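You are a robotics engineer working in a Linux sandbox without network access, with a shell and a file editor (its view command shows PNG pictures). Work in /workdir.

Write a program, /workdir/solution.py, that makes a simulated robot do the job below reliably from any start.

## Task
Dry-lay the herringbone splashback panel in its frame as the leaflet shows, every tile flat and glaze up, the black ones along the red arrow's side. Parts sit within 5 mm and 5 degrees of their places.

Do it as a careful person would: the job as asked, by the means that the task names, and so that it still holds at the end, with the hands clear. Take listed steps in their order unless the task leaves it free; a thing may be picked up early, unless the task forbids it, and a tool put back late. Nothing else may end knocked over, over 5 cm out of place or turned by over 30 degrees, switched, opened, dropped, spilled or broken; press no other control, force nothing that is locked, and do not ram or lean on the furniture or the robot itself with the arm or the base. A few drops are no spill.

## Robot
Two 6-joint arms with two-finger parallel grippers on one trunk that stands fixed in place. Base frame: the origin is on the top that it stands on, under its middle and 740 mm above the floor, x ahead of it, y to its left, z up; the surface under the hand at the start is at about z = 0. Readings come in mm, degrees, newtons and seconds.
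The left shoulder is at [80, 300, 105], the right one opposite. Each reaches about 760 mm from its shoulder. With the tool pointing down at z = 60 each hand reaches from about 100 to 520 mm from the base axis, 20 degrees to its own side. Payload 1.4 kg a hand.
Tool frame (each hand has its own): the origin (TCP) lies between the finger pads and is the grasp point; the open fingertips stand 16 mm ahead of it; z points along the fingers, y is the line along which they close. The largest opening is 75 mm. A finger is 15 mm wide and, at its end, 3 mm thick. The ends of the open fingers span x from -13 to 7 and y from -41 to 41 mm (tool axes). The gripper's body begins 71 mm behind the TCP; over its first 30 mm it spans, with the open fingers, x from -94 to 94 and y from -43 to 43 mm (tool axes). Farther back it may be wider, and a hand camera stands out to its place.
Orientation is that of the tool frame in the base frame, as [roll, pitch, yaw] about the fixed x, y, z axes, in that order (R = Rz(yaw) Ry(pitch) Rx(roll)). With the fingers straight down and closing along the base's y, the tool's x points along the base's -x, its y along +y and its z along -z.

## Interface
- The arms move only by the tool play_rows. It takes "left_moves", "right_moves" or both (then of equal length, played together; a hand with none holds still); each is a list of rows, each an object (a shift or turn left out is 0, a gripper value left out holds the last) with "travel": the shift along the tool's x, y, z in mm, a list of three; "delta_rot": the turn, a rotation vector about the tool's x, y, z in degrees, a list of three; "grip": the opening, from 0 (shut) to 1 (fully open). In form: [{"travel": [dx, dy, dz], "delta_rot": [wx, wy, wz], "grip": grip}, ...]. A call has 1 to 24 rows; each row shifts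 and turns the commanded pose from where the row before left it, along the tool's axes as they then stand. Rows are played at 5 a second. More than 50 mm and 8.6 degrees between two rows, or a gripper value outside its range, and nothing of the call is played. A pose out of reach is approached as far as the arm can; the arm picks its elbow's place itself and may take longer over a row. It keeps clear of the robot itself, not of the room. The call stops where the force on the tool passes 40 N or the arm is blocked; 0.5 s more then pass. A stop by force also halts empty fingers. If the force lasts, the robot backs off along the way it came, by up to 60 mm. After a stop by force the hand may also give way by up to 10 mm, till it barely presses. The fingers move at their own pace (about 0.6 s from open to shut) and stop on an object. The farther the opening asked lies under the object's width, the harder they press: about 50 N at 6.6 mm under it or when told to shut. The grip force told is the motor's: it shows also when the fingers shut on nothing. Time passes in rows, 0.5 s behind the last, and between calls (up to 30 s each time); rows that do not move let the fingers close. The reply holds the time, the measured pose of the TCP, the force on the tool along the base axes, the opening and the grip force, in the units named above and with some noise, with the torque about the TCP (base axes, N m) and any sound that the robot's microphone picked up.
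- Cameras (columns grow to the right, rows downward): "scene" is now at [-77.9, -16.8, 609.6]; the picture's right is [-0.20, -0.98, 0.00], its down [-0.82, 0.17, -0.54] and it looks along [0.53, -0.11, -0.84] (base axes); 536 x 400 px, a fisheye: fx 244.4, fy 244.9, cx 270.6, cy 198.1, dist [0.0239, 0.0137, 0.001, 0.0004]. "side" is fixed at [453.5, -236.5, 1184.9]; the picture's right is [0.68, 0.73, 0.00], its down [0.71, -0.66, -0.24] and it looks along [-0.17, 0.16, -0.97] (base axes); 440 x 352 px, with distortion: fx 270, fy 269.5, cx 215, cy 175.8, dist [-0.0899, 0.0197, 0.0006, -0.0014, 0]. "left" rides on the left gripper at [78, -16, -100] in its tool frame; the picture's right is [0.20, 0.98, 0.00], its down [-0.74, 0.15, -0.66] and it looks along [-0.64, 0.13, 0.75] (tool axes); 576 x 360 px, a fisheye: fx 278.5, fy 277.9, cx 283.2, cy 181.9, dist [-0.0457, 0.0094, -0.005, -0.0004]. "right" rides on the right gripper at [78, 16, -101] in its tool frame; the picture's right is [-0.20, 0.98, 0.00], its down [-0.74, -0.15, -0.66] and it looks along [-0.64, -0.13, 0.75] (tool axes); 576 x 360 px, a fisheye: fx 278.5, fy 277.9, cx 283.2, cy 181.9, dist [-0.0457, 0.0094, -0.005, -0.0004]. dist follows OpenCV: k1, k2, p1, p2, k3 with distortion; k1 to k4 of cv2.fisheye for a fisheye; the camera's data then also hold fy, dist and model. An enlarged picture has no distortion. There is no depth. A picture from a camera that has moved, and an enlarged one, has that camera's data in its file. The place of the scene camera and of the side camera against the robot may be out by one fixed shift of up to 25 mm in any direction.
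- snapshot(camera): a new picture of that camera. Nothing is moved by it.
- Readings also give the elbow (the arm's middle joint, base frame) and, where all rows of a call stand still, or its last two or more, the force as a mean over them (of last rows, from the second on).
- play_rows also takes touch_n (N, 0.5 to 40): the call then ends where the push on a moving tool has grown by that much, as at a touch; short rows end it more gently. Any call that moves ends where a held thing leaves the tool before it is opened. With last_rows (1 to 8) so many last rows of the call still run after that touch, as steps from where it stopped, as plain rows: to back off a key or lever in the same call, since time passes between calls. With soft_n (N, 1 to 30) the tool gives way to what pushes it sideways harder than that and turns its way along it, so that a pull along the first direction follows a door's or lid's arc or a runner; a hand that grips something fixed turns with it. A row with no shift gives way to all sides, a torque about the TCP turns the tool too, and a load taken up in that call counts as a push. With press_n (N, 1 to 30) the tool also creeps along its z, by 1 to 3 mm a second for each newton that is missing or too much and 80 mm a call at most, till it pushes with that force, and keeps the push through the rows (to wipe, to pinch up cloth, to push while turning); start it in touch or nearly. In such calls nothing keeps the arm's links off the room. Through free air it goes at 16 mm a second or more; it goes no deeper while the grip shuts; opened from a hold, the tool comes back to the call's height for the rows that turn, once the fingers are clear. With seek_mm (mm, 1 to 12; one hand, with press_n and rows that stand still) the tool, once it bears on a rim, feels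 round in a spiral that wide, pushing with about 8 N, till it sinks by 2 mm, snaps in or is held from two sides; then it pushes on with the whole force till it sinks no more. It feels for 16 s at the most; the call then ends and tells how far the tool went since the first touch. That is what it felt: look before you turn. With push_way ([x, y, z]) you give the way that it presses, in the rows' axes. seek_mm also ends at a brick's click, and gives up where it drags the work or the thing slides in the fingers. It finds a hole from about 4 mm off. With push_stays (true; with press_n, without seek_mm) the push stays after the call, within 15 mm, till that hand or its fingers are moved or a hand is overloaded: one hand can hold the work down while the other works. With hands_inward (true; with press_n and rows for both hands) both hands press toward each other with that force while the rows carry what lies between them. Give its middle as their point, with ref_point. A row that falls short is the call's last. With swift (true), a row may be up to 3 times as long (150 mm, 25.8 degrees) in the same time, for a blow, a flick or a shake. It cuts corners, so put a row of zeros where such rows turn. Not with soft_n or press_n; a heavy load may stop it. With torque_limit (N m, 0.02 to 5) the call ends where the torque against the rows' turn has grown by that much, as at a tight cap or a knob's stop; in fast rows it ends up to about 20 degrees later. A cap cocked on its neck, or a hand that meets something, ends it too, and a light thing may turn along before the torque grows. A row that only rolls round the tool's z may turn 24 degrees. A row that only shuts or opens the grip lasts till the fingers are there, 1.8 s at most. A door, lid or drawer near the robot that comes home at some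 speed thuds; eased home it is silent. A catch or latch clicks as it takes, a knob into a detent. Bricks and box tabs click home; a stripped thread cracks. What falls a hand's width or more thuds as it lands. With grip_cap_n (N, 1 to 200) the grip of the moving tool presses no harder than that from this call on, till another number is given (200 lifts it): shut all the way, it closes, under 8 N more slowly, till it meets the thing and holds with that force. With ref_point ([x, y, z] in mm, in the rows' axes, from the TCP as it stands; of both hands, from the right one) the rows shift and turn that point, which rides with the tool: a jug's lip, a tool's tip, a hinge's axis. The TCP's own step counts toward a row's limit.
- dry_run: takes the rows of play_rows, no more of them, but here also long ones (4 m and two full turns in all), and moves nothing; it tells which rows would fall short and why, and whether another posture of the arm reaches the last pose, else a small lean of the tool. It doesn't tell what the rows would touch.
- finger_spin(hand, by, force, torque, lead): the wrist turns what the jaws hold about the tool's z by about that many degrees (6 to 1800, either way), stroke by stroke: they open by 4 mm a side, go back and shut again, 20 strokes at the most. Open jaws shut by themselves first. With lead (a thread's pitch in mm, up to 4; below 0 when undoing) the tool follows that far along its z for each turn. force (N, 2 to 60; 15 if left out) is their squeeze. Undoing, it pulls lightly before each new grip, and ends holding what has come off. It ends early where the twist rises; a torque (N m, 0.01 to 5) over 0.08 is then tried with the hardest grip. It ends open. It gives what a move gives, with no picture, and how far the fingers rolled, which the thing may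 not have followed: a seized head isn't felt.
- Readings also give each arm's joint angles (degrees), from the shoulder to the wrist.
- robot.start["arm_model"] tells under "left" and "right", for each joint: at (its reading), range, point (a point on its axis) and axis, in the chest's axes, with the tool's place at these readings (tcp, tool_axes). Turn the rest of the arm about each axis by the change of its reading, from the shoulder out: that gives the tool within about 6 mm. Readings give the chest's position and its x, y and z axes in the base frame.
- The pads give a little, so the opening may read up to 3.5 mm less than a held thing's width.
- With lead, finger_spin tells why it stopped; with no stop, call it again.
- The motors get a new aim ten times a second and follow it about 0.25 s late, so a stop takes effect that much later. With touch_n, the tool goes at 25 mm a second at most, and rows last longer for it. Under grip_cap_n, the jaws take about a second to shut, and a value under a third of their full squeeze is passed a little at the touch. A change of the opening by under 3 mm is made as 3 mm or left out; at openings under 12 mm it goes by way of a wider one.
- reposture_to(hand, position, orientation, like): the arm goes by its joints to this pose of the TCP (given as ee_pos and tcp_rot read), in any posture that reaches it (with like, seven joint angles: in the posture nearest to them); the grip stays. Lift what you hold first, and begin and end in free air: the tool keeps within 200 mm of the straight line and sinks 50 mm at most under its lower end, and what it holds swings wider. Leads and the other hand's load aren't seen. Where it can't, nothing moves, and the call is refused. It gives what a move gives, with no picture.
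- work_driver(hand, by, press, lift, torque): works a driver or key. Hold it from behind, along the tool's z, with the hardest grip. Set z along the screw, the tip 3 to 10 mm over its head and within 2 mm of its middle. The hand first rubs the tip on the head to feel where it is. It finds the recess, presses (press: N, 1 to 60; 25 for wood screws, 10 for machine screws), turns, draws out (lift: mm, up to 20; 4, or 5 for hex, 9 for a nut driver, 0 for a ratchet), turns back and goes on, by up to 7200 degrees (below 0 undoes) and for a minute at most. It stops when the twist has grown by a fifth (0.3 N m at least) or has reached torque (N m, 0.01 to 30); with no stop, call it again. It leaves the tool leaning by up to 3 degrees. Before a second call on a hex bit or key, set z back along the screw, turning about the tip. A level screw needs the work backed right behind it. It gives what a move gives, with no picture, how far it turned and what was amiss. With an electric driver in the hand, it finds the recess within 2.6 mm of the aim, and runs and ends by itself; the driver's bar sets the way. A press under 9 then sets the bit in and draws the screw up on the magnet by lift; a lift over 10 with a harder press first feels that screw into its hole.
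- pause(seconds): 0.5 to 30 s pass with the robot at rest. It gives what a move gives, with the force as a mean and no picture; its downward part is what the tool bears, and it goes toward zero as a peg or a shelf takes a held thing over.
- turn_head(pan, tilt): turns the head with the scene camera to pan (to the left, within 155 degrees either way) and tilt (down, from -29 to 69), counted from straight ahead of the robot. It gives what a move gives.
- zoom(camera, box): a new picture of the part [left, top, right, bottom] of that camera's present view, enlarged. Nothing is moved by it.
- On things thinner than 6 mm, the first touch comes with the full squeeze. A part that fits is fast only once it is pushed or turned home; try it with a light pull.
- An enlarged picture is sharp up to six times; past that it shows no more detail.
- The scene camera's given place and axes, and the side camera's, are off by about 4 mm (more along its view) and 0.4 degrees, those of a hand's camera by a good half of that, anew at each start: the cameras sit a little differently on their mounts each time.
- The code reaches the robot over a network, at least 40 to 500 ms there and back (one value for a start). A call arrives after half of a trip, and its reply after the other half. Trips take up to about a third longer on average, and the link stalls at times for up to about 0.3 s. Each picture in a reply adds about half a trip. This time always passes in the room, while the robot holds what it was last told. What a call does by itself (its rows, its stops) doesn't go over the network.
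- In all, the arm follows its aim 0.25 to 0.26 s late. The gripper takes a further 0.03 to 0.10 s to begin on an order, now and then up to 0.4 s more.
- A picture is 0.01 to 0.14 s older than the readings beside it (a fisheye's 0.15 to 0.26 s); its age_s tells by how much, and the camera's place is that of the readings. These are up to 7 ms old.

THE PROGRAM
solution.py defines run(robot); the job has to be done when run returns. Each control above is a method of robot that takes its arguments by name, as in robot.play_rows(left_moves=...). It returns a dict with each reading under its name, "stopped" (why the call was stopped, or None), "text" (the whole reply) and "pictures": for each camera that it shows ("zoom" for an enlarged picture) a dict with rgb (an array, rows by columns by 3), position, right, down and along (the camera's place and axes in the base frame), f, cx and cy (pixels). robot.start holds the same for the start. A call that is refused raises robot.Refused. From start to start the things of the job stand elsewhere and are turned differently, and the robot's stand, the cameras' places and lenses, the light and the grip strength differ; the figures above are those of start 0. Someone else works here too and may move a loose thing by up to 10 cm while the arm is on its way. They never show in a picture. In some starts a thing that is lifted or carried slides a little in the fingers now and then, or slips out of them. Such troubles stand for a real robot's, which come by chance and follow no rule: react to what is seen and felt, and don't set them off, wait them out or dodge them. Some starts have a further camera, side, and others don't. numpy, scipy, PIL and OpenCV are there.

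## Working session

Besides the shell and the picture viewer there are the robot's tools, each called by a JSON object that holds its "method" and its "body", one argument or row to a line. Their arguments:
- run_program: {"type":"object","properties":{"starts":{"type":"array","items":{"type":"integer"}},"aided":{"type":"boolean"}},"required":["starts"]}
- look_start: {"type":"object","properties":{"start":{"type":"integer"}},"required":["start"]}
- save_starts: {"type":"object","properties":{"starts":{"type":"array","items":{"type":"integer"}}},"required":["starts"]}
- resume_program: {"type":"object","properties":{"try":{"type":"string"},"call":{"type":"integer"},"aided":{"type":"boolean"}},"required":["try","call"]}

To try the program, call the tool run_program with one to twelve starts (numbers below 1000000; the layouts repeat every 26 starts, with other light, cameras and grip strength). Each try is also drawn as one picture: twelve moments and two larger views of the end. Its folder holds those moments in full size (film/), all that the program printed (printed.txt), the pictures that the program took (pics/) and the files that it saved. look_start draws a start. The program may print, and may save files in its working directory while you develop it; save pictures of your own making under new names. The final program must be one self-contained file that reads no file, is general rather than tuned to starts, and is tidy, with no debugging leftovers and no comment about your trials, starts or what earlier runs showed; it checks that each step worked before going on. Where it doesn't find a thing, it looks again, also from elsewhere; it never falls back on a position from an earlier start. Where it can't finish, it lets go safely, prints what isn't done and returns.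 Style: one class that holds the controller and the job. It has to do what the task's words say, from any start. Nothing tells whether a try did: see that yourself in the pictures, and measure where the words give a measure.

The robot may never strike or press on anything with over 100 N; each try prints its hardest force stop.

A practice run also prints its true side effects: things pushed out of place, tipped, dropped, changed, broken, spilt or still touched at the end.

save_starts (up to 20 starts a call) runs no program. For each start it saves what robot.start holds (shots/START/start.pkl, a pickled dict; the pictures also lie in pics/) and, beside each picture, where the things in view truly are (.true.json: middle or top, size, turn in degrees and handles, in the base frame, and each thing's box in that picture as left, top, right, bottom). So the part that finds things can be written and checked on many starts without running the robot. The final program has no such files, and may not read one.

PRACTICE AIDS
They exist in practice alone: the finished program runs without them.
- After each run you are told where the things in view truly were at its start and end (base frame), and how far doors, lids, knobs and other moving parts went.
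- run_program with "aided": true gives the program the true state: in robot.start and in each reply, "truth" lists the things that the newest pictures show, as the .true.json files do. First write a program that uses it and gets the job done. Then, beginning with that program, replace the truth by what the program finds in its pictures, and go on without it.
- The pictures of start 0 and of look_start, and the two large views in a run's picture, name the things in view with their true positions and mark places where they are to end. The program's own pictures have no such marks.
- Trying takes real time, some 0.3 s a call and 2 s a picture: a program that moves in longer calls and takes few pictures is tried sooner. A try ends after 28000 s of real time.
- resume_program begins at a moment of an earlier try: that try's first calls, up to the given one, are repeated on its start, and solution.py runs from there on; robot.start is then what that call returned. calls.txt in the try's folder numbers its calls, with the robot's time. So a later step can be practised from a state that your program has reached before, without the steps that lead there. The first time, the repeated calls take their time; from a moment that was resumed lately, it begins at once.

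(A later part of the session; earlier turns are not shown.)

```bash
cd /workdir && ls && wc -l src/*.py && cat src/a*.py src/b*.py
```

```text
ba.py
build.sh
core.py
core_new.py
dbg.py
dev.py
dev_survey.py
dryR.pkl
e1.py
e2.py
e3.py
e4.py
e5.py
e6.py
e7.py
ed.py
fits.pkl
kin.py
lg.sh
log.txt
m1.py
m2.py
meas.py
montage.py
off.py
pics
reach.py
replay.py
runs
shots
simplan.py
solution.py
src
src_ctx3
start0
t1.py
t10.py
t11.py
t12.py
t13.py
t14.py
t15.py
t16.py
t17.py
t18.py
t19.py
t2.pkl
t2.py
t20.py
t21.py
t3.py
t4.py
t5.py
t6.py
t7.py
t8.py
t9.py
tile.py
util.py
vis.py
x1.py
x2.py
x3.py
  198 src/a_head.py
  246 src/b_motion.py
  329 src/c_vision.py
  305 src/d_map.py
  195 src/e_plan.py
  393 src/f_job.py
 1666 total
"""Dry-lays the herringbone splashback panel in its frame, tile by tile in the leaflet's order.

The scene camera maps the bench. Every pick and every placing is then guided by the hand's own camera,
which fits the outlines of the tiles and of the frame and so also learns the arm's error.
Lengths are in mm. Poses are 4 x 4 matrices; a "change" is a shift and a rotation vector in the outer axes.
A step that fails raises RuntimeError, after which the bench is looked over again.
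"""
import itertools
import math
from types import SimpleNamespace as Record

import cv2
import numpy as np
from scipy.linalg import block_diag
from scipy.optimize import linprog
from scipy.spatial.transform import Rotation

# Tiles: length, width and height. A tile's origin is the middle of its underside, its x runs along its length.
TILE = {'white': (103, 51, 12), 'green': (103, 51, 12), 'blue': (51, 51, 12), 'black': (103, 21, 16)}
# Their glaze: half length, half width, radius of its upper edge.
GLAZE = {'white': (50.6, 24.65, 0.6), 'green': (50.6, 24.65, 0.6), 'blue': (24.65, 24.65, 0.6), 'black': (50.3, 9.3, 4.5)}

# The frame: its origin is on the bench under its middle, its x points to the red arrow.
OPENING = np.array([115.0, 156.0])
BATTEN, BOARD, BATTEN_TOP = 20.0, 9.4, 15.6
MODULE, PENCIL_ROW = 52.0, 22.0

# The leaflet's steps: kind, first column (from the left), first row (from the black row, which is -1), columns, rows.
LEAFLET = [
    [('black', 0, -1, 2, 1), ('black', 2, -1, 2, 1), ('black', 4, -1, 2, 1)],
    [('blue', 0, 0, 1, 1), ('white', 0, 1, 1, 2), ('white', 1, 0, 1, 2), ('blue', 2, 0, 1, 1)],
    [('green', 3, 0, 2, 1), ('green', 2, 1, 2, 1), ('green', 1, 2, 2, 1), ('green', 0, 3, 2, 1)],
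    [('white', 3, 2, 1, 2), ('white', 4, 1, 1, 2), ('white', 5, 0, 1, 2)],
    [('blue', 2, 3, 1, 1), ('blue', 5, 2, 1, 1), ('green', 4, 3, 2, 1)],
]

# The arm: swing, shoulder, elbow, wrist pitch, wrist tilt, roll.
SHOULDER_OUT, UPPER_ARM, FOREARM, WRIST_LINK = 20.0, 264.0, math.hypot(245, 60), 74.0
FOREARM_BEND = math.atan2(60, 245)
WRIST_IN_TOOL = np.array([-44.0, 0.0, -166.3])
JOINT_LOW = np.radians([-140, -80, 27, -83, -80, -112])
JOINT_HIGH = np.radians([140, 112, 170, 85, 80, 112])

# The hand, in tool axes; a finger's y counts from its pad.
FULL_OPENING = 75.0
TIP_AHEAD, TIP_HALF_LENGTH, TIP_THICKNESS = 16.0, 7.0, 3.6
TIP_CORNER = np.array([7.2, 1.8, 16.0])
FINGER_HULLS = [np.array([[x, y, z] for x, y, z in part], float) for part in (
    [(8, -.5, 16), (8, 3.5, 16), (-9, -.5, 16), (-9, 3.5, 16), (9, -.5, 0), (9, 7, 0), (-17, -.5, 0), (-17, 7, 0)],
    [(9, -.5, 0), (9, 7, 0), (-17, -.5, 0), (10, -.5, -52), (8, 28, -48), (-60, -.5, -52), (8, 28, -70), (-60, 28, -70)])]
SHUT_FINGERS = np.vstack([np.linspace([x0, 3.5 * side, 16], [x1, 26 * side, -48], 33) for x0, x1 in ((8, 9), (-9, -52)) for side in (1, -1)])
BODY_HULL = np.array(list(itertools.product((3, -94), (-46, 46), (-68, -100))), float)
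HAND_BALLS = np.array([[0, 38, 4, 10], [0, -38, 4, 10], [-25, 0, -20, 10], [0, 52, -58, 14], [0, -52, -58, 14],
                       [-52, 52, -58, 14], [-52, -52, -58, 14], [-75, 30, -86, 18], [-75, -30, -86, 18],
                       [78, 0, -100, 18], [-44, 0, -125, 34]], float)
MAST = (np.array([0.0, 0.0, 0.0]), np.array([-100.0, 0.0, 480.0]), 35.0)

# The corners of the bench's map, which has cells of 2 mm.
MAP_LOW, MAP_HIGH = np.array([-300, -1000]), np.array([860, 1000])

WOOD = np.array([165.0, 126.0, 86.0])
LEANS = (0, 10, -10, 20, -20, 30, 38)
GRIP_DEPTH = {'white': 4.5, 'green': 4.5, 'blue': 4.5, 'black': 8.0}
HOVER = 42.0
STEPS_PER_PLACE = 16
UP = np.array([0.0, 0.0, 1.0])
CUBE = np.array(list(itertools.product((-1, 1), repeat=3)), float)


def make_pose(rotation, position=(0, 0, 0)):
    pose = np.eye(4)
    pose[:3, :3], pose[:3, 3] = rotation, position
    return pose


def shift(x, y, z=0.0):
    return make_pose(np.eye(3), (x, y, z))


def turn(axis, degrees):
    return make_pose(cv2.Rodrigues(np.eye(3)['xyz'.index(axis)] * math.radians(degrees))[0])


def flat(x, y, yaw, z=0.0):
    return shift(x, y, z) @ turn('z', yaw)


def inverse(pose):
    return make_pose(pose[:3, :3].T, -pose[:3, :3].T @ pose[:3, 3])


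def transform(pose, points):
    return np.asarray(points, float) @ pose[:3, :3].T + pose[:3, 3]


def moved(pose, change):
    change = np.asarray(change, float)
    return make_pose(cv2.Rodrigues(change[3:])[0] @ pose[:3, :3], pose[:3, 3] + change[:3])


def change_between(start, end):
    return np.r_[end[:3, 3] - start[:3, 3], Rotation.from_matrix(end[:3, :3] @ start[:3, :3].T).as_rotvec()]


def size_of(change):
    """How far a change moves the ends of a tile."""
    return math.hypot(np.linalg.norm(change[:3]), 45 * np.linalg.norm(change[3:]))


def yaw_of(pose):
    """The direction that is square to the pose's y, in degrees: a tile's length, or the way a hand faces."""
    return math.degrees(math.atan2(-pose[0, 1], pose[1, 1]))


def tilt_of(pose):
    return math.degrees(math.acos(min(1.0, pose[2, 2])))


def wrapped(degrees, period=360):
    return (degrees + period / 2) % period - period / 2


def spread(across, up, tilt, yaw):
    """Standard deviations of a change, from mm and degrees."""
    return np.array([across, across, up, *np.radians([tilt, tilt, yaw])])


def rectangle(pose, length, width, z=0.0):
    return transform(pose, np.array([[1, 1, 0], [-1, 1, 0], [-1, -1, 0], [1, -1, 0]]) * [length / 2, width / 2, 0] + z * UP)


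def gap(one, other):
    """Room between two convex outlines seen from above; below zero where they overlap."""
    sides = np.vstack([np.roll(outline[:, :2], 1, 0) - outline[:, :2] for outline in (one, other)])
    normals = sides[:, ::-1] * [1, -1] / (np.linalg.norm(sides, axis=1, keepdims=True) + 1e-9)
    a, b = one[:, :2] @ normals.T, other[:, :2] @ normals.T
    return max((a.min(0) - b.max(0)).max(), (b.min(0) - a.max(0)).max())


def distance_to_segment(points, start, end):
    along = np.clip((points - start) @ (end - start) / np.sum((end - start) ** 2), 0, 1)
    return np.linalg.norm(points - start - along[:, None] * (end - start), axis=1)


def among(thing, things):
    return any(thing is other for other in things)


def ramp(values, low, high):
    return np.clip((values - low) / (high - low), 0, 1)


# How well the pose of a thing is known before a look, along its own axes.
FIXED = spread(0.002, 0.002, 0.0005, 0.0005)
LOOSE = spread(4, 0.005, 0.005, 2)
LAID = spread(1.2, 0.005, 0.005, 0.8)
HELD = np.array([1.5, 0.7, 0.5, *np.radians([0.5, 0.6, 0.8])])
ASKEW = spread(4, 6, 8, 4)
PERCHED = spread(3, 1.5, 1.5, 2)


class Tiler:
    """The controller of both arms and the job that it does."""

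    def __init__(self, robot):
        self.robot = robot
        self.arms = [self.make_arm('left', 1), self.make_arm('right', -1)]
        self.take_readings(robot.start)
        for arm in self.arms:
            arm.command = arm.reading
            arm.mount = inverse(arm.reading) @ self.camera_pose(robot.start['pictures'][arm.name])
            arm.lens = arm.mount
        self.scene_pose = self.camera_pose(robot.start['pictures']['scene'])
        self.scene_correction = np.eye(4)
        self.frame = None
        self.bench = None
        self.park_swings = itertools.cycle((68, 105, 35))
        self.tiles = []
        self.slots = [self.make_slot(*entry) for step in LEAFLET for entry in step]

    def make_arm(self, name, side):
        start = self.robot.start
        base = np.array(start['chest position'], float)
        base[:2] += start['arm_model'][name]['point'][0][:2]
        # The error's parts: six joint offsets, four sags, the base's shift, and what is left at the present pose.
        doubt = np.r_[np.radians([1, 1, 1, 2.5, 2.5, 2.5, 0.7, 0.7, 0.7, 0.7]), 14, 14, 1.5, spread(2, 1.5, 0.9, 0.9)]
        return Record(name=name, side=side, base=base, reading=None, command=None, width=None, held=None, hold=None, grasp=None,
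                      lost=None, error=np.zeros(19), doubt=np.diag(doubt ** 2), backdrop=0.0, calibrated=False)

    @staticmethod
    def make_slot(kind, column, row, columns, rows):
        """A tile's place in the frame. The aim leaves a little room at the battens that are met last."""
        x = OPENING[0] - (PENCIL_ROW / 2 if row < 0 else PENCIL_ROW + MODULE * (row + rows / 2))
        y = OPENING[1] - MODULE * (column + columns / 2)
        yaw = 90 if columns > rows else 0
        spare = {(3, 2): 1.2, (4, 1): 0.6}.get((column, row), 0.0)
        return Record(kind=kind, place=flat(x, y, yaw, BOARD), tile=None, steps=0, widened=0, name=f'{kind} tile (column {column + 1}, row {row + 2})',
                      aim=flat(x + 0.006 * (OPENING[0] - x) + 0.1, 0.994 * y - spare, yaw, BOARD))

    # ---------------------------------------------------------------- kinematics

    @staticmethod
    def posture(arm, tool):
        """Joint angles and joint places for a tool pose, as near as the arm can stretch."""
        wrist = tool[:3, 3] + tool[:3, :3] @ WRIST_IN_TOOL
        swing = math.atan2(wrist[1] - arm.base[1], wrist[0] - arm.base[0])
        out, across = np.array([math.cos(swing), math.sin(swing), 0]), np.array([-math.sin(swing), math.cos(swing), 0])
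        pitch = math.atan2(out @ tool[:3, 2], tool[2, 2]) % (2 * math.pi)
        sideways = across @ tool[:3, :3]
        shoulder = arm.base + SHOULDER_OUT * out
        hinge = wrist - WRIST_LINK * (math.sin(pitch) * out + math.cos(pitch) * UP)
        ahead, above = (hinge - shoulder) @ out, hinge[2] - shoulder[2]
        bend = math.acos(max(-1, min(1, (ahead ** 2 + above ** 2 - UPPER_ARM ** 2 - FOREARM ** 2) / (2 * UPPER_ARM * FOREARM))))
        lift = math.atan2(ahead, above) - math.atan2(FOREARM * math.sin(bend), UPPER_ARM + FOREARM * math.cos(bend))
        elbow = shoulder + UPPER_ARM * (math.sin(lift) * out + math.cos(lift) * UP)
        angles = np.array([swing, lift, bend + FOREARM_BEND, pitch - lift - bend - FOREARM_BEND,
                           -math.asin(max(-1, min(1, sideways[2]))), math.atan2(sideways[0], sideways[1])])
        return Record(angles=angles, pitch=pitch, out=out, across=across, chain=np.array([shoulder, elbow, hinge, wrist]))

    def error_map(self, arm, tool):
        """The matrix that turns the parts of the arm's error into a change of the tool's pose."""
        posture = self.posture(arm, tool)
        shoulder, elbow, hinge, wrist = posture.chain
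        tilt_axis = math.cos(posture.pitch) * posture.out - math.sin(posture.pitch) * UP
        axes = np.array([UP, posture.across, posture.across, posture.across, tilt_axis, tool[:3, 2]])
        levers = tool[:3, 3] - np.array([arm.base, shoulder, elbow, hinge, wrist, wrist])
        joints = np.vstack([np.cross(axes, levers).T, axes.T])
        loads = [(wrist - shoulder) @ posture.out / 400, (wrist - elbow) @ posture.out / 250,
                 math.sin(posture.pitch), math.sin(posture.angles[4])]
        return np.hstack([joints, joints[:, 1:5] * loads, np.eye(6)[:, :3], np.eye(6)])

    def true_pose(self, arm):
        return moved(arm.reading, self.error_map(arm, arm.reading) @ arm.error)

    def reading_for(self, arm, tool):
        reading = tool
        for _ in range(3):
            reading = moved(tool, -self.error_map(arm, reading) @ arm.error)
        return reading

    def learn_error(self, arm, change, covariance):
        """Kalman update from a picture which moved the tool's estimate by this change."""
        to_pose = self.error_map(arm, arm.reading)
        before = to_pose @ arm.doubt @ to_pose.T
        gain = arm.doubt @ to_pose.T @ np.linalg.inv(before)
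        arm.error = arm.error + gain @ change
        arm.doubt = arm.doubt - gain @ (before - covariance) @ gain.T
        arm.doubt[13:, 13:] += np.diag(spread(0.5, 0.4, 0.25, 0.25) ** 2)

    def take_readings(self, reply):
        for arm in self.arms:
            reading = make_pose(Rotation.from_euler('xyz', reply[arm.name + '_tcp_rot'], degrees=True).as_matrix(),
                                reply[arm.name + '_ee_pos'])
            if arm.reading is not None:
                way = change_between(arm.reading, reading)
                kept = np.r_[np.ones(13), np.full(6, math.exp(-np.linalg.norm(way[:3]) / 250 - np.linalg.norm(way[3:]) / 1.2))]
                arm.error = arm.error * kept
                arm.doubt = arm.doubt * np.outer(kept, kept)
                arm.doubt[13:, 13:] += np.diag(spread(2, 1.5, 0.9, 0.9) ** 2) * (1 - kept[-1] ** 2)
            arm.reading, arm.width = reading, reply[arm.name + '_width']

    def within_reach(self, arm, tool, margin=0.0, opening=FULL_OPENING):
        """Whether the arm can take this pose, with so many degrees and mm to spare, clear of the robot, the bench and the leaflet."""
        own = tool.copy()
        own[:3, 3] -= arm.error[10:13]
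        posture = self.posture(arm, own)
        angles = posture.angles - arm.error[:6] * [1, 1, 0, 1, 1, 1]
        if (angles < JOINT_LOW + math.radians(margin)).any() or (angles > JOINT_HIGH - math.radians(margin)).any():
            return False
        shoulder, elbow, hinge, wrist = posture.chain
        hand, radii = HAND_BALLS[:, :3].copy(), HAND_BALLS[:, 3] + margin
        hand[:7, 1] -= np.sign(hand[:7, 1]) * (FULL_OPENING - opening) / 2
        hand = transform(own, hand)
        if (hand[3:, 2] - radii[3:]).min() < 17:
            return False
        if arm.held is not None:
            hand = np.vstack([hand, rectangle(own @ arm.hold, *TILE[arm.held.kind][:2])])
            radii = np.r_[radii, [5 + margin] * 4]
        for start, end, radius in ((arm.base * [1, 1, 0], arm.base, 50), (shoulder, elbow, 30)):
            if (distance_to_segment(hand, start, end) < radii + radius).any():
                return False
        balls = np.vstack([hand, wrist, hinge, (hinge + elbow) / 2, elbow])
        radii = np.r_[radii, np.add([38, 40, 35, 40], margin)]
        other = self.other(arm)
        for start, end, radius in (MAST, (other.base * [1, 1, 0], other.base + UPPER_ARM * UP, 65)):
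            if (distance_to_segment(balls, start, end) < radii + radius).any():
                return False
        if self.bench is None:
            return True
        under_leaning_leaflet = balls + arm.error[10:13] - 0.2 * balls[:, 2:] * self.frame.pose[:3, 0]
        return bool((self.bench.to_leaflet[self.cells(under_leaning_leaflet)] > radii + 7).all()
                    and (self.bench.top[self.cells(tool[:3, 3])] or np.linalg.norm(own[:2, 3] - arm.base[:2]) < 270))

    @staticmethod
    def cells(points):
        cells = (np.clip(points[..., :2], MAP_LOW, MAP_HIGH - 2) - MAP_LOW).astype(int) // 2
        return cells[..., 0], cells[..., 1]

    def other(self, arm):
        return self.arms[arm is self.arms[0]]

    @staticmethod
    def about_base(arm, swing, radius, z, facing=0.0, lean=0.0):
        """A tool pose in the arm's own terms; a positive lean points the fingers the way the hand faces."""
        return flat(*arm.base[:2], swing) @ flat(radius, 0, facing, z) @ turn('y', 180 - lean)

    def route(self, arm, start, goal, opening, leeway):
        """Poses that lead round the arm's base from start to goal, drawing in where needed; so many of them may be unsafe."""
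        def terms(tool):
            x, y = tool[:2, 3] - arm.base[:2]
            swing = math.degrees(math.atan2(y, x))
            rest = change_between(turn('y', 180), turn('z', -yaw_of(tool)) @ tool)[3:]
            return np.r_[swing, math.hypot(x, y), tool[2, 3], wrapped(yaw_of(tool) - swing), np.degrees(rest)]

        def leg(a, b):
            way = np.abs(b - a)
            length = math.hypot(math.radians(way[0]) * max(a[1], b[1]), way[1], way[2])
            count = math.ceil(max(length / 32, (abs(b[0] - a[0] + b[3] - a[3]) + way[4:].sum()) / 7, way[3] / 10, way[0] / 7, 1))
            return [flat(*arm.base[:2], c[0]) @ flat(c[1], 0, c[3], c[2]) @ moved(turn('y', 180), np.r_[0, 0, 0, np.radians(c[4:])])
                    for c in np.linspace(a, b, count + 1)[1:]]

        first, last = terms(start), terms(goal)
        choices = [[first, last]]
        for radius in (max(first[1], last[1]), min(first[1], last[1]), 400, 330, 260, 200):
            for upright in (False, True) if arm.held is None else (False,):
                stops = [np.r_[end[0], radius, end[2:4], end[4:] * (not upright)] for end in (first, last)]
                choices.append([first, *stops, last])
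        best, fewest = None, math.inf
        for stops in choices:
            poses = [pose for a, b in zip(stops, stops[1:]) if np.abs(a - b).max() > 0.01 for pose in leg(a, b)] or [goal]
            faults = sum(not self.within_reach(arm, pose, -2, opening) for pose in poses)
            if faults < fewest:
                best, fewest = poses, faults
            if faults == 0:
                break
        if fewest > leeway:
            raise RuntimeError(f'no free way for the {arm.name} arm')
        return best

    # ---------------------------------------------------------------- moving

    def play(self, arm, commands, opening=None):
        """Sends the arm through these commanded poses; tells whether it got through them all."""
        for first in range(0, len(commands), 24):
            rows = []
            for command in commands[first:first + 24]:
                row = change_between(np.eye(4), inverse(arm.command) @ command)
                rows.append({'travel': row[:3].tolist(), 'delta_rot': np.degrees(row[3:]).tolist()})
                if opening is not None:
                    rows[-1]['grip'] = min(1.0, opening / FULL_OPENING)
                arm.command = command
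            try:
                reply = self.robot.play_rows(**{arm.name + '_moves': rows})
            except self.robot.Refused as refusal:
                arm.command = arm.reading
                raise RuntimeError(f'a move was refused: {refusal}')
            self.take_readings(reply)
            through = not reply['stopped'] and not any('out of reach' in key for key in reply)
            if not through:
                arm.command = arm.reading
            if arm.held is not None and opening is None and arm.width < TILE[arm.held.kind][1] - 6:
                self.lose(arm, self.let_go(arm))
                raise RuntimeError('the tile slipped out of the fingers')
            if not through:
                return False
        return True

    def move_by(self, arm, change, step=15.0, opening=None):
        """A straight move of the command, in rows of about this length."""
        change = np.asarray(change, float)
        count = math.ceil(max(np.linalg.norm(change[:3]) / step, np.linalg.norm(change[3:]) / 0.08, 1))
        return self.play(arm, [moved(arm.command, change * (i + 1) / count) for i in range(count)], opening)

    def move_to(self, arm, goal, step=15.0, opening=None):
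        """A straight move through free air."""
        done = self.move_by(arm, change_between(arm.command, self.reading_for(arm, goal)), step, opening)
        if size_of(change_between(arm.command, arm.reading)) > 7:
            arm.command = arm.reading
        return done

    def travel(self, arm, goal, opening=None, leeway=2):
        """A longer move through free air, with the other arm out of the way."""
        for _ in range(3):
            poses = self.route(arm, self.true_pose(arm), goal, arm.width if opening is None else opening, leeway)
            commands = [self.reading_for(arm, pose) for pose in poses]
            lead = change_between(arm.command, commands[0])
            if np.linalg.norm(lead[:3]) > 45 or np.linalg.norm(lead[3:]) > 0.14:
                commands.insert(0, moved(arm.command, lead / 2))
            self.play(arm, commands + commands[-1:], opening)
            miss = size_of(change_between(self.true_pose(arm), goal))
            if miss > 7:
                arm.command = arm.reading
            if miss < 14:
                return
        raise RuntimeError(f'the {arm.name} arm did not get where it was sent')

    def settle(self, arm, goal, sideways, up, lead=8.0, tries=6):
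        """Creeps up on a pose by the readings, to these tolerances. The command leads by so much at most, which limits the push."""
        for attempt in range(tries + 1):
            miss = change_between(self.true_pose(arm), goal)
            near = size_of(miss * [1, 1, 0, 1, 1, 1]) < sideways and abs(miss[2]) < up
            if near or attempt == tries:
                return near
            ahead = change_between(arm.reading, moved(arm.command, miss * (0.8 if attempt else 1.0)))
            if attempt:
                ahead = np.clip(ahead, -spread(lead, lead, 3, 3), spread(lead, lead, 3, 3))
            if not self.move_by(arm, change_between(arm.command, moved(arm.reading, ahead)), 4) and attempt:
                return False

    def relax(self, arm):
        """Takes the push off the hand, so that it does not jump when it lets go."""
        lead = change_between(arm.reading, arm.command)[:3]
        excess = lead - np.clip(lead, [-2.5, -2.5, -5], [2.5, 2.5, 2])
        if np.abs(excess).max() > 1:
            self.move_by(arm, np.r_[-excess, 0, 0, 0])

    def set_opening(self, arm, opening):
        self.play(arm, [arm.command], opening)

    @staticmethod
    def raised(arm, tool, height):
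        """The pose so far above; once clear of the tiles it also draws in, as the arm reaches less far higher up."""
        out = tool[:2, 3] - arm.base[:2]
        radius = np.linalg.norm(out)
        return shift(*(-out / radius * 0.4 * max(0.0, height - 22) * ramp(radius, 380, 460)), height) @ tool

    def rise(self, arm):
        """Up to the height at which the hand and its load pass over everything."""
        tool = self.true_pose(arm)
        missing = HOVER + TIP_AHEAD + 8 - tool[2, 3]
        if missing > 6:
            self.move_by(arm, [0, 0, min(missing, 20), 0, 0, 0], 7)
            self.move_to(arm, self.raised(arm, tool, missing))

    def park(self, arm, swing=68.0):
        goal = self.about_base(arm, arm.side * swing, 200, 110)
        if size_of(change_between(self.true_pose(arm), goal)) > 30:
            self.rise(arm)
            self.travel(arm, goal, leeway=math.inf)

    def let_go(self, arm):
        tile, arm.held = arm.held, None
        tile.pose = self.true_pose(arm) @ arm.hold
        return tile
```

```bash
cd /workdir && cat src/c*.py
```

```text
    # ---------------------------------------------------------------- pictures

    @staticmethod
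    def camera_pose(picture):
        u, _, vt = np.linalg.svd(np.array([picture['right'], picture['down'], picture['along']], float).T)
        return make_pose(u @ vt, picture['position'])

    def zoom(self, camera, box):
        picture = self.robot.zoom(camera=camera, box=[float(edge) for edge in box])['pictures']['zoom']
        return Record(rgb=self.balanced(np.asarray(picture['rgb'], np.float32)), f=picture['f'], centre=np.array([picture['cx'], picture['cy']]),
                      pose=self.camera_pose(picture), covered=np.zeros(np.shape(picture['rgb'])[:2], np.uint8))

    @staticmethod
    def balanced(rgb):
        """Takes out a camera's brightness and colour cast, by giving the wood its usual colour."""
        sample = np.log(rgb[::4, ::4].reshape(-1, 3) + 1)
        warm, cool = sample[:, 0] - sample[:, 1], sample[:, 2] - sample[:, 1]
        wood = sample[(warm - cool > 0.48) & (warm > 0.13) & (warm < 0.45) & (sample[:, 1] > 4.2)]
        if len(wood) < 300:
            return rgb
        gain = np.log(WOOD / WOOD[1]) - np.median(wood - wood[:, 1:2], 0) + math.log(WOOD[1]) - np.median(wood[:, 1])
        return rgb * np.float32(np.exp(gain))

    @staticmethod
    def pixels(view, points):
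        local = transform(inverse(view.pose), points)
        return view.centre + view.f * local[..., :2] / np.maximum(local[..., 2:], 1.0)

    @staticmethod
    def in_sight(view, pixels):
        height, width = view.covered.shape
        x, y = np.clip(pixels[..., 0], 0, width - 1).astype(int), np.clip(pixels[..., 1], 0, height - 1).astype(int)
        return (x > 2) & (y > 2) & (x < width - 3) & (y < height - 3) & (view.covered[y, x] == 0)

    def cover(self, view, points):
        """Marks the part of the picture that this convex piece of the robot takes up."""
        hull = cv2.convexHull(np.clip(self.pixels(view, points), -5000, 5000).round().astype(np.int32))
        cv2.fillConvexPoly(view.covered, hull, 1)
        cv2.polylines(view.covered, [hull], True, 1, 5)

    def hand_view(self, arm, box=(100, 0, 476, 250)):
        view = self.zoom(arm.name, box)
        view.tool = self.true_pose(arm)
        view.pose = view.tool @ arm.lens
        for hull, side in itertools.product(FINGER_HULLS, (1, -1)):
            self.cover(view, transform(view.tool, (hull + [0, arm.width / 2, 0]) * [1, side, 1]))
        self.cover(view, transform(view.tool, BODY_HULL))
        return view

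    def box_round(self, camera, point, half):
        """A box in a fisheye's picture round this point, which is given in the camera's axes."""
        picture = self.robot.start['pictures'][camera]
        aside = math.hypot(*point[:2]) + 1e-6
        angle = math.atan2(aside, point[2])
        angle *= 1 + sum(k * angle ** (2 * i + 2) for i, k in enumerate(picture['dist']))
        height, width = np.shape(picture['rgb'])[:2]
        middle = np.array([picture['cx'], picture['cy']]) + picture['f'] * angle * point[:2] / aside
        middle = np.clip(middle, half, [width - half, height - half])
        return np.r_[middle - half, middle + half]

    def scene_view(self, point, half=95):
        """An enlarged picture from the scene camera round this point of the bench."""
        view = self.zoom('scene', self.box_round('scene', transform(inverse(self.scene_correction @ self.scene_pose), point), half))
        view.pose = self.scene_correction @ view.pose
        for arm in self.arms:
            chain = np.vstack([arm.base * [1, 1, 0], self.posture(arm, arm.reading).chain]) + arm.error[10:13]
            for start, end in zip(chain, chain[1:]):
                self.cover(view, np.vstack([start + 30 * CUBE, end + 30 * CUBE]))
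            hand = transform(self.true_pose(arm), HAND_BALLS[:, :3])[:, None] + 0.7 * HAND_BALLS[:, 3, None, None] * CUBE
            self.cover(view, np.vstack([*hand, chain[-1] + 30 * CUBE]))
        self.cover(view, np.vstack([MAST[0] + 30 * CUBE, MAST[1] + 8 * CUBE]))
        return view

    def find_fingertips(self, arm):
        """Where the hand's camera truly sits against the fingers, from the tips of the open fingers; None if unclear."""
        view = self.zoom(arm.name, self.box_round(arm.name, transform(inverse(arm.mount), TIP_CORNER * [1, 0, 1]), 125))
        view.pose = arm.mount
        # The fingers stay dark from picture to picture, while dark things behind them do not.
        arm.backdrop = np.maximum(arm.backdrop, cv2.GaussianBlur(view.rgb.max(-1), (0, 0), 0.8))
        normal_matrix, pull = np.zeros((3, 3)), np.zeros(3)
        rays = []
        for side in (1, -1):
            tip = (TIP_CORNER + [0, arm.width / 2, 0]) * [1, side, 1]
            x, y = self.pixels(view, tip).astype(int)
            window = arm.backdrop[y - 45:y + 70, x - 55:x + 56]
            finger = behind = np.percentile(window[-20:], 12)
            for least in (1.45, 1):
                labels = cv2.connectedComponents(np.uint8(window < least * (finger + behind) / 2))[1]
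                rows, columns = np.nonzero(labels == np.bincount(labels[-8:].ravel(), minlength=2)[1:].argmax() + 1)
                if not len(rows) or rows.min() < 8:
                    return None
                column = columns[rows <= rows.min() + 3].mean()
                behind = np.median(window[rows.min() - 8:rows.min() - 3, int(column)])
            found = np.array([x - 55 + column, y - 45.5 + rows.min()])
            ray = arm.mount[:3, :3] @ np.r_[(found - view.centre) / view.f, 1]
            rays.append((np.eye(3) - np.outer(ray, ray) / (ray @ ray), tip))
            normal_matrix += rays[-1][0]
            pull += rays[-1][0] @ tip
        place = np.linalg.solve(normal_matrix, pull)
        fits = all(np.linalg.norm(across @ (tip - place)) < 0.7 for across, tip in rays)
        return place if fits and np.linalg.norm(place - arm.mount[:3, 3]) < 11 else None

    # ---------------------------------------------------------------- coarse search in a view from above

    def from_above(self, views, low, high, z):
        """Colour classes on a level plane, in cells of 2 mm from its corner low to its corner high."""
        x, y = np.meshgrid(np.arange(low[0], high[0], 2.0), np.arange(low[1], high[1], 2.0), indexing='ij')
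        points = np.stack([x, y, np.full_like(x, z)], -1)
        rgb, rank = np.zeros(points.shape, np.float32), np.zeros(x.shape)
        for view in views:
            pixels = self.pixels(view, points)
            own_rank = self.in_sight(view, pixels) / (1 + np.abs(pixels - len(view.rgb) / 2).max(-1))
            better = own_rank > rank
            rgb[better] = cv2.remap(cv2.blur(view.rgb, (2, 2)), pixels.astype(np.float32) + 0.5, None, cv2.INTER_LINEAR)[better]
            rank[better] = own_rank[better]
        seen = rank > 0
        red, green, blue = (np.log(rgb + 8) - np.log(WOOD + 8)).transpose(2, 0, 1)
        warm, cool = red - green, blue - green
        thing = ramp(cool - warm, 0.18, 0.36) * seen
        classes = {'thing': thing, 'wood': seen - thing, 'red': ramp(warm, 0.25, 0.45) * seen,
                   'green': ramp(-warm - cool, 0.02, 0.16) * thing, 'blue': ramp(cool, 0.46, 0.58) * ramp(-warm, 0.35, 0.48) * thing}
        neutral = np.clip(thing - classes['green'] - classes['blue'], 0, 1)
        classes.update(black=neutral * ramp(-green, 0.35, 0.8), white=neutral * ramp(green, -0.2, 0.3))
        smooth = cv2.GaussianBlur(np.dstack([green, 2 * warm, 2 * cool]).astype(np.float32), (0, 0), 0.7)
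        step = cv2.morphologyEx(smooth, cv2.MORPH_GRADIENT, np.ones((3, 3), np.uint8)).max(-1)
        classes['edge'] = ramp(step, 0.08, 0.25) * cv2.erode(np.uint8(seen), np.ones((5, 5), np.uint8))
        return Record(low=np.asarray(low[:2], float), seen=seen, **{name: np.float32(values) for name, values in classes.items()})

    @staticmethod
    def stencil(size, yaw, inner, outer):
        """Weights for the band between two distances from a rectangle's outline (below zero: inside it)."""
        cells = np.arange(-(half := int(math.hypot(*np.add(size, 2 * max(outer, 0))) / 4) + 1), half + 1) * 2.0
        c, s = math.cos(math.radians(yaw)), math.sin(math.radians(yaw))
        distance = np.maximum(np.abs(c * cells[:, None] + s * cells) - size[0] / 2, np.abs(c * cells - s * cells[:, None]) - size[1] / 2)
        weights = (ramp(distance, inner - 1, inner + 1) * ramp(-distance, -outer - 1, 1 - outer)).astype(np.float32)
        return weights / weights.sum()

    def match(self, plan, size, yaws, inside, around, inside_band=(-99, -2), around_band=(5, 13), apart=24):
        """Places (score, x, y, yaw), best first, where a rectangle of one class lies within a band of another."""
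        best, best_yaw = np.full(inside.shape, -9, np.float32), np.zeros(inside.shape)
        for yaw in yaws:
            score = sum(cv2.filter2D(2 * values - plan.seen, -1, self.stencil(size, yaw, *band), borderType=cv2.BORDER_CONSTANT)
                        for values, band in ((inside, inside_band), (around, around_band))) / 2
            best_yaw[score > best] = yaw
            best = np.maximum(best, score)
        rows, columns = np.nonzero((best == cv2.dilate(best, np.ones((apart // 2 | 1,) * 2, np.uint8))) & (best > 0.1))
        return sorted(((best[i, j], *(plan.low + [2 * i, 2 * j]), best_yaw[i, j]) for i, j in zip(rows, columns)), reverse=True)

    def share(self, plan, values, pose, length, width):
        """The mean of a class over a rectangle."""
        along, across = np.meshgrid(np.linspace(-length / 2, length / 2, 25), np.linspace(-width / 2, width / 2, 13))
        cells = (transform(pose, np.stack([along, across, 0 * along], -1))[..., 1::-1] - plan.low[::-1]) / 2
        return float(cv2.remap(np.float32(values), np.float32(cells), None, cv2.INTER_LINEAR).mean())

    def has_colour(self, plan, kind, pose):
        """Highlights may bleach much of a glaze, so a little of its colour tells."""
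        shares = {name: self.share(plan, getattr(plan, name), pose, *np.subtract(TILE[kind][:2], 8)) for name in TILE}
        if kind == 'green':
            return shares['green'] > 0.15
        if kind == 'white':
            return shares['green'] <= 0.15 and shares['blue'] + shares['black'] < 0.2
        return shares['green'] < 0.3 and (shares['black'] + shares['blue'] > 0.15 if kind == 'black' else shares['blue'] + shares['white'] > 0.35)

    # ---------------------------------------------------------------- exact fit of outlines

    @staticmethod
    def outline(kind, eye):
        """Edges that an eye at this place in a thing's own axes sees: points, direction, outward normal, signal."""
        def silhouette(normal, out, top, radius):
            ahead, above = eye @ normal - out, eye[2] - top
            return normal * (out - radius + radius * above / math.hypot(ahead, above)) \
                + UP * (top - radius - radius * ahead / math.hypot(ahead, above))

        edges = []
        for axis, sign in itertools.product((0, 1), (1, -1)):
            normal, direction = sign * np.eye(3)[axis], np.eye(3)[1 - axis]
            if kind == 'frame':
                inner, half = OPENING[axis], OPENING[1 - axis] - 4
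                if eye @ normal < inner:
                    lines = [(normal * (inner + 0.5) + UP * BATTEN_TOP, half, -normal, 'batten'),
                             (normal * inner + UP * BOARD, half, -normal, 'wood')]
                else:
                    lines = [(normal * inner + UP * BATTEN_TOP, half, -normal, 'wood')]
                if eye @ normal < inner + BATTEN:
                    lines.append((normal * (inner + BATTEN) + UP * BATTEN_TOP, half + BATTEN, normal, 'batten'))
                else:
                    lines.append((normal * (inner + BATTEN) + UP * BOARD, half + BATTEN, normal, 'wood'))
            else:
                *halves, radius = GLAZE[kind]
                half = halves[1 - axis] - radius - 1.5
                beyond = eye @ normal - halves[axis]
                if beyond < 10:
                    lines = [(silhouette(normal, halves[axis], TILE[kind][2], radius), half, normal, kind)]
                elif kind == 'black':
                    # The lower its side is seen from, the farther up it mirrors the bench.
                    lines = [(normal * halves[axis] + UP * (9.5 + 3.3 * ramp(beyond / eye[2], 0.3, 0.9)), half, normal, 'glaze')]
                else:
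                    lines = [(normal * (halves[axis] - 0.2) + UP * (TILE[kind][2] - 0.3), half, normal, 'top')]
            for middle, half, outward, signal in lines:
                count = max(6, int(half / (3 if kind == 'frame' else 2)))
                edges.append((middle + np.linspace(-half, half, count)[:, None] * direction, direction, outward, signal))
        return edges

    @staticmethod
    def solids(kind):
        """A thing as boxes in its own axes: lower and upper corner."""
        if kind != 'frame':
            corner = np.array([*GLAZE[kind][:2], TILE[kind][2]])
            return [(corner * [-1, -1, 0], corner)]
        x, y = OPENING
        return [(np.array([x0, y0, 0]), np.array([x1, y1, BATTEN_TOP])) for x0, y0, x1, y1 in (
            (x, -y - BATTEN, x + BATTEN, y + BATTEN), (-x - BATTEN, -y - BATTEN, -x, y + BATTEN),
            (-x, y, x, y + BATTEN), (-x, -y - BATTEN, x, -y))]

    def find_edges(self, view, things, poses, reach):
        """Looks for the things' edges within this many mm of where these poses put them."""
        eye, parts = view.pose[:3, 3], []
        for index, (thing, pose) in enumerate(zip(things, poses)):
            on_wood = thing.kind == 'black' and thing.spread is not HELD and thing.pose[2, 3] < 3
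            for points, direction, outward, signal in self.outline(thing.kind, transform(inverse(pose), eye)):
                signal = 'glaze' if on_wood else signal
                parts.append([points, transform(pose, points)] + [np.repeat([value], len(points), 0) for value in (
                    pose[:3, :3] @ direction, pose[:3, :3] @ outward, signal, index, len(parts), int(direction[0]))])
        local, points, direction, outward, signal, owner, line, axis = (np.concatenate(column) for column in zip(*parts))
        pixels = self.pixels(view, points)
        along = self.pixels(view, points + direction) - pixels
        along /= np.linalg.norm(along, axis=1, keepdims=True) + 1e-9
        normal = along[:, ::-1] * [-1, 1]
        normal *= np.sign(((self.pixels(view, points + outward) - pixels) * normal).sum(1))[:, None]
        depth = (points - eye) @ view.pose[:3, 2]
        scale = np.hypot(view.f, ((pixels - view.centre) * normal).sum(1)) / np.maximum(depth, 1)
        shown = (depth > 20) & self.in_sight(view, pixels + 3 * normal) & self.in_sight(view, pixels - 3 * normal)
        # Far off and at a grazing angle, the edges of the frame and the panel run into each other.
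        crowded = np.array([thing.kind == 'frame' or thing.spread is LAID for thing in things])[owner]
        shown &= ~crowded | (np.linalg.norm(points - eye, axis=1) < np.maximum(190, 3 * (eye[2] - points[:, 2])))
        for index, (thing, pose) in enumerate(zip(things, poses)):
            start = transform(inverse(pose), points)
            ray = transform(inverse(pose), eye) - start + 1e-9
            for low, high in self.solids(thing.kind):
                near, far = np.sort([(low - 0.6 - start) / ray, (high + 0.6 - start) / ray], 0)
                shown &= (owner == index) | (np.maximum(near.max(1), 0) > far.min(1))
        total = np.bincount(owner, minlength=len(things))
        local, signal, owner, line, axis, pixels, along, normal, scale = (
            column[shown] for column in (local, signal, owner, line, axis, pixels, along, normal, scale))
        edges = Record(local=local, owner=owner, line=line, axis=axis, normal=normal, scale=scale, signal=signal, total=total,
                       pixels=pixels, found=np.zeros(len(owner), bool))
        if len(owner):
            offset, edges.found = self.find_steps(view, pixels, along, normal, signal, np.maximum(2.5, reach * scale))
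            edges.pixels = pixels + offset[:, None] * normal
        return edges

    @staticmethod
    def find_steps(view, pixels, along, normal, signal, reach):
        """The strongest fall of each point's colour signal along its normal: its offset, and whether it is clear."""
        pace = np.maximum(0.5, reach / 20)
        offsets = np.arange(-25, 26) * pace[:, None]
        colours = sum(cv2.remap(view.rgb, np.float32((pixels + k * along)[:, None] + offsets[..., None] * normal[:, None]),
                                None, cv2.INTER_LINEAR, borderMode=cv2.BORDER_REPLICATE) for k in range(-2, 3)) / 5
        red, green, blue = np.log(colours + 12).transpose(2, 0, 1)
        brightest = cv2.morphologyEx(np.maximum(np.maximum(red, green), blue), cv2.MORPH_OPEN, np.ones((1, 7), np.uint8))
        signals = {'green': 1.5 * (green - np.maximum(red, blue)), 'blue': blue - np.maximum(red, green),
                   'white': np.minimum(np.minimum(red, green), blue), 'black': -0.6 * brightest,
                   'top': blue, 'glaze': blue - red, 'wood': red - blue, 'batten': 2 * red}
        values = np.select([(signal == name)[:, None] for name in signals], list(signals.values()))
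        fall = np.zeros_like(values)
        fall[:, 5:-5] = (values[:, 2:-8] + values[:, 3:-7] - values[:, 7:-3] - values[:, 8:-2]) / 2
        nearness = np.exp(-0.5 * (offsets / reach[:, None]) ** 2) * (np.abs(offsets) <= reach[:, None])
        row, peak = np.arange(len(pixels)), np.clip((fall * nearness).argmax(1), 5, 45)
        window = colours[row[:, None], peak[:, None] + np.arange(-4, 5)]
        contrast = window[:, :1] - window[:, -1:]
        inside = np.clip(((window - window[:, -1:]) * contrast).sum(-1) / ((contrast ** 2).sum(-1) + 1e-3), 0, 1)
        return (offsets[row, peak] + (inside.sum(1) - 4.5) * pace,
                (fall[row, peak] > 0.1) & (np.abs(offsets[row, peak]) < reach - pace))

    def fit(self, view, pivot, covariance, things, reaches=(7, 4, 2.5, 1.5, 1.2), start=(0, 0)):
        """Moves the camera (about the pivot) and the things till their outlines lie on the picture's edges.

        Each thing has a kind, a pose and a spread (in its own axes, or a covariance); a held tile rides with the camera.
        """
        count = len(things) + 1
        axes = [np.kron(np.eye(2), thing.pose[:3, :3]) for thing in things]
        priors = [np.linalg.inv(covariance)] + [
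            a / thing.spread ** 2 @ a.T if thing.spread.ndim == 1 else np.linalg.inv(thing.spread) for a, thing in zip(axes, things)]
        changes = np.zeros((count, 6))
        changes[0, :2] = start
        seen_from = Record(**vars(view))
        rides = np.array([among(thing, [arm.held for arm in self.arms]) for thing in things])
        rounded = np.array([thing.kind == 'black' for thing in things])

        def arrange():
            correction = moved(pivot, changes[0]) @ inverse(pivot)
            seen_from.pose = correction @ view.pose
            return [(correction if held else np.eye(4)) @ moved(thing.pose, change)
                    for thing, change, held in zip(things, changes[1:], rides)]

        for reach in reaches:
            edges = self.find_edges(seen_from, things, arrange(), reach)
            rows = np.arange(len(edges.owner))[:, None]
            for _ in range(4):
                poses = np.array(arrange())
                origins = poses[edges.owner, :3, 3]
                points = np.einsum('nij,nj->ni', poses[edges.owner, :3, :3], edges.local) + origins
                miss = ((self.pixels(seen_from, points) - edges.pixels) * edges.normal).sum(1) / edges.scale
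                local = transform(inverse(seen_from.pose), points)
                slope = np.c_[edges.normal, -(edges.normal * local[:, :2]).sum(1) / local[:, 2]] @ seen_from.pose[:3, :3].T
                slope /= np.linalg.norm(slope, axis=1, keepdims=True)
                jacobian = np.zeros((len(miss), 6 * count))
                jacobian[:, :6] = -np.c_[slope, np.cross(points - pivot[:3, 3] - changes[0, :3], slope)] * ~rides[edges.owner, None]
                jacobian[rows, 6 * edges.owner[:, None] + np.arange(6, 12)] = np.c_[slope, np.cross(points - origins, slope)]
                noise = (0.3 + 0.3 / edges.scale) * np.where(rounded[edges.owner], 1.8, 1.0)
                weight = edges.found / noise ** 2 / (1 + (miss / np.maximum(0.8 * noise, reach / 4)) ** 2)
                # All points of one edge share a small error, and a thing may lie much farther off than expected.
                by_line = (np.unique(edges.line)[:, None] == edges.line) * weight
                shared = by_line / (by_line.sum(1) + 1e-9)[:, None]
                bias = shared @ noise / 2
                weighted = jacobian.T * weight - ((by_line @ jacobian).T * bias ** 2 / (1 + by_line.sum(1) * bias ** 2)) @ by_line
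                prior = block_diag(*(part / (1 + change @ part @ change / 12) for part, change in zip(priors, changes)))
                information = weighted @ jacobian + prior
                changes -= np.linalg.solve(information, weighted @ miss + prior @ changes.ravel()).reshape(-1, 6)
        edges.miss, edges.agrees = miss, edges.found & (np.abs(miss) < 1.6 * noise)
        shown, agreeing = (np.bincount(2 * edges.owner + edges.axis, weights, 2 * len(things)).reshape(-1, 2)
                           for weights in (None, edges.agrees))
        doubt = np.linalg.inv(information)
        return Record(change=changes[0], poses=arrange(), camera=seen_from.pose, covariance=doubt[:6, :6], edges=edges,
                      doubts=[doubt[i:i + 6, i:i + 6] for i in range(6, 6 * count, 6)],
                      agreeing=agreeing.sum(1), shown=shown.sum(1) / edges.total,
                      support=agreeing.sum(1) / np.maximum(shown.sum(1), 1), pinned=(agreeing / np.maximum(shown, 6)).min(1),
                      sides=[np.sum(np.bincount(edges.line, edges.agrees & (edges.owner == i)) >= 3) for i in range(len(things))])
```

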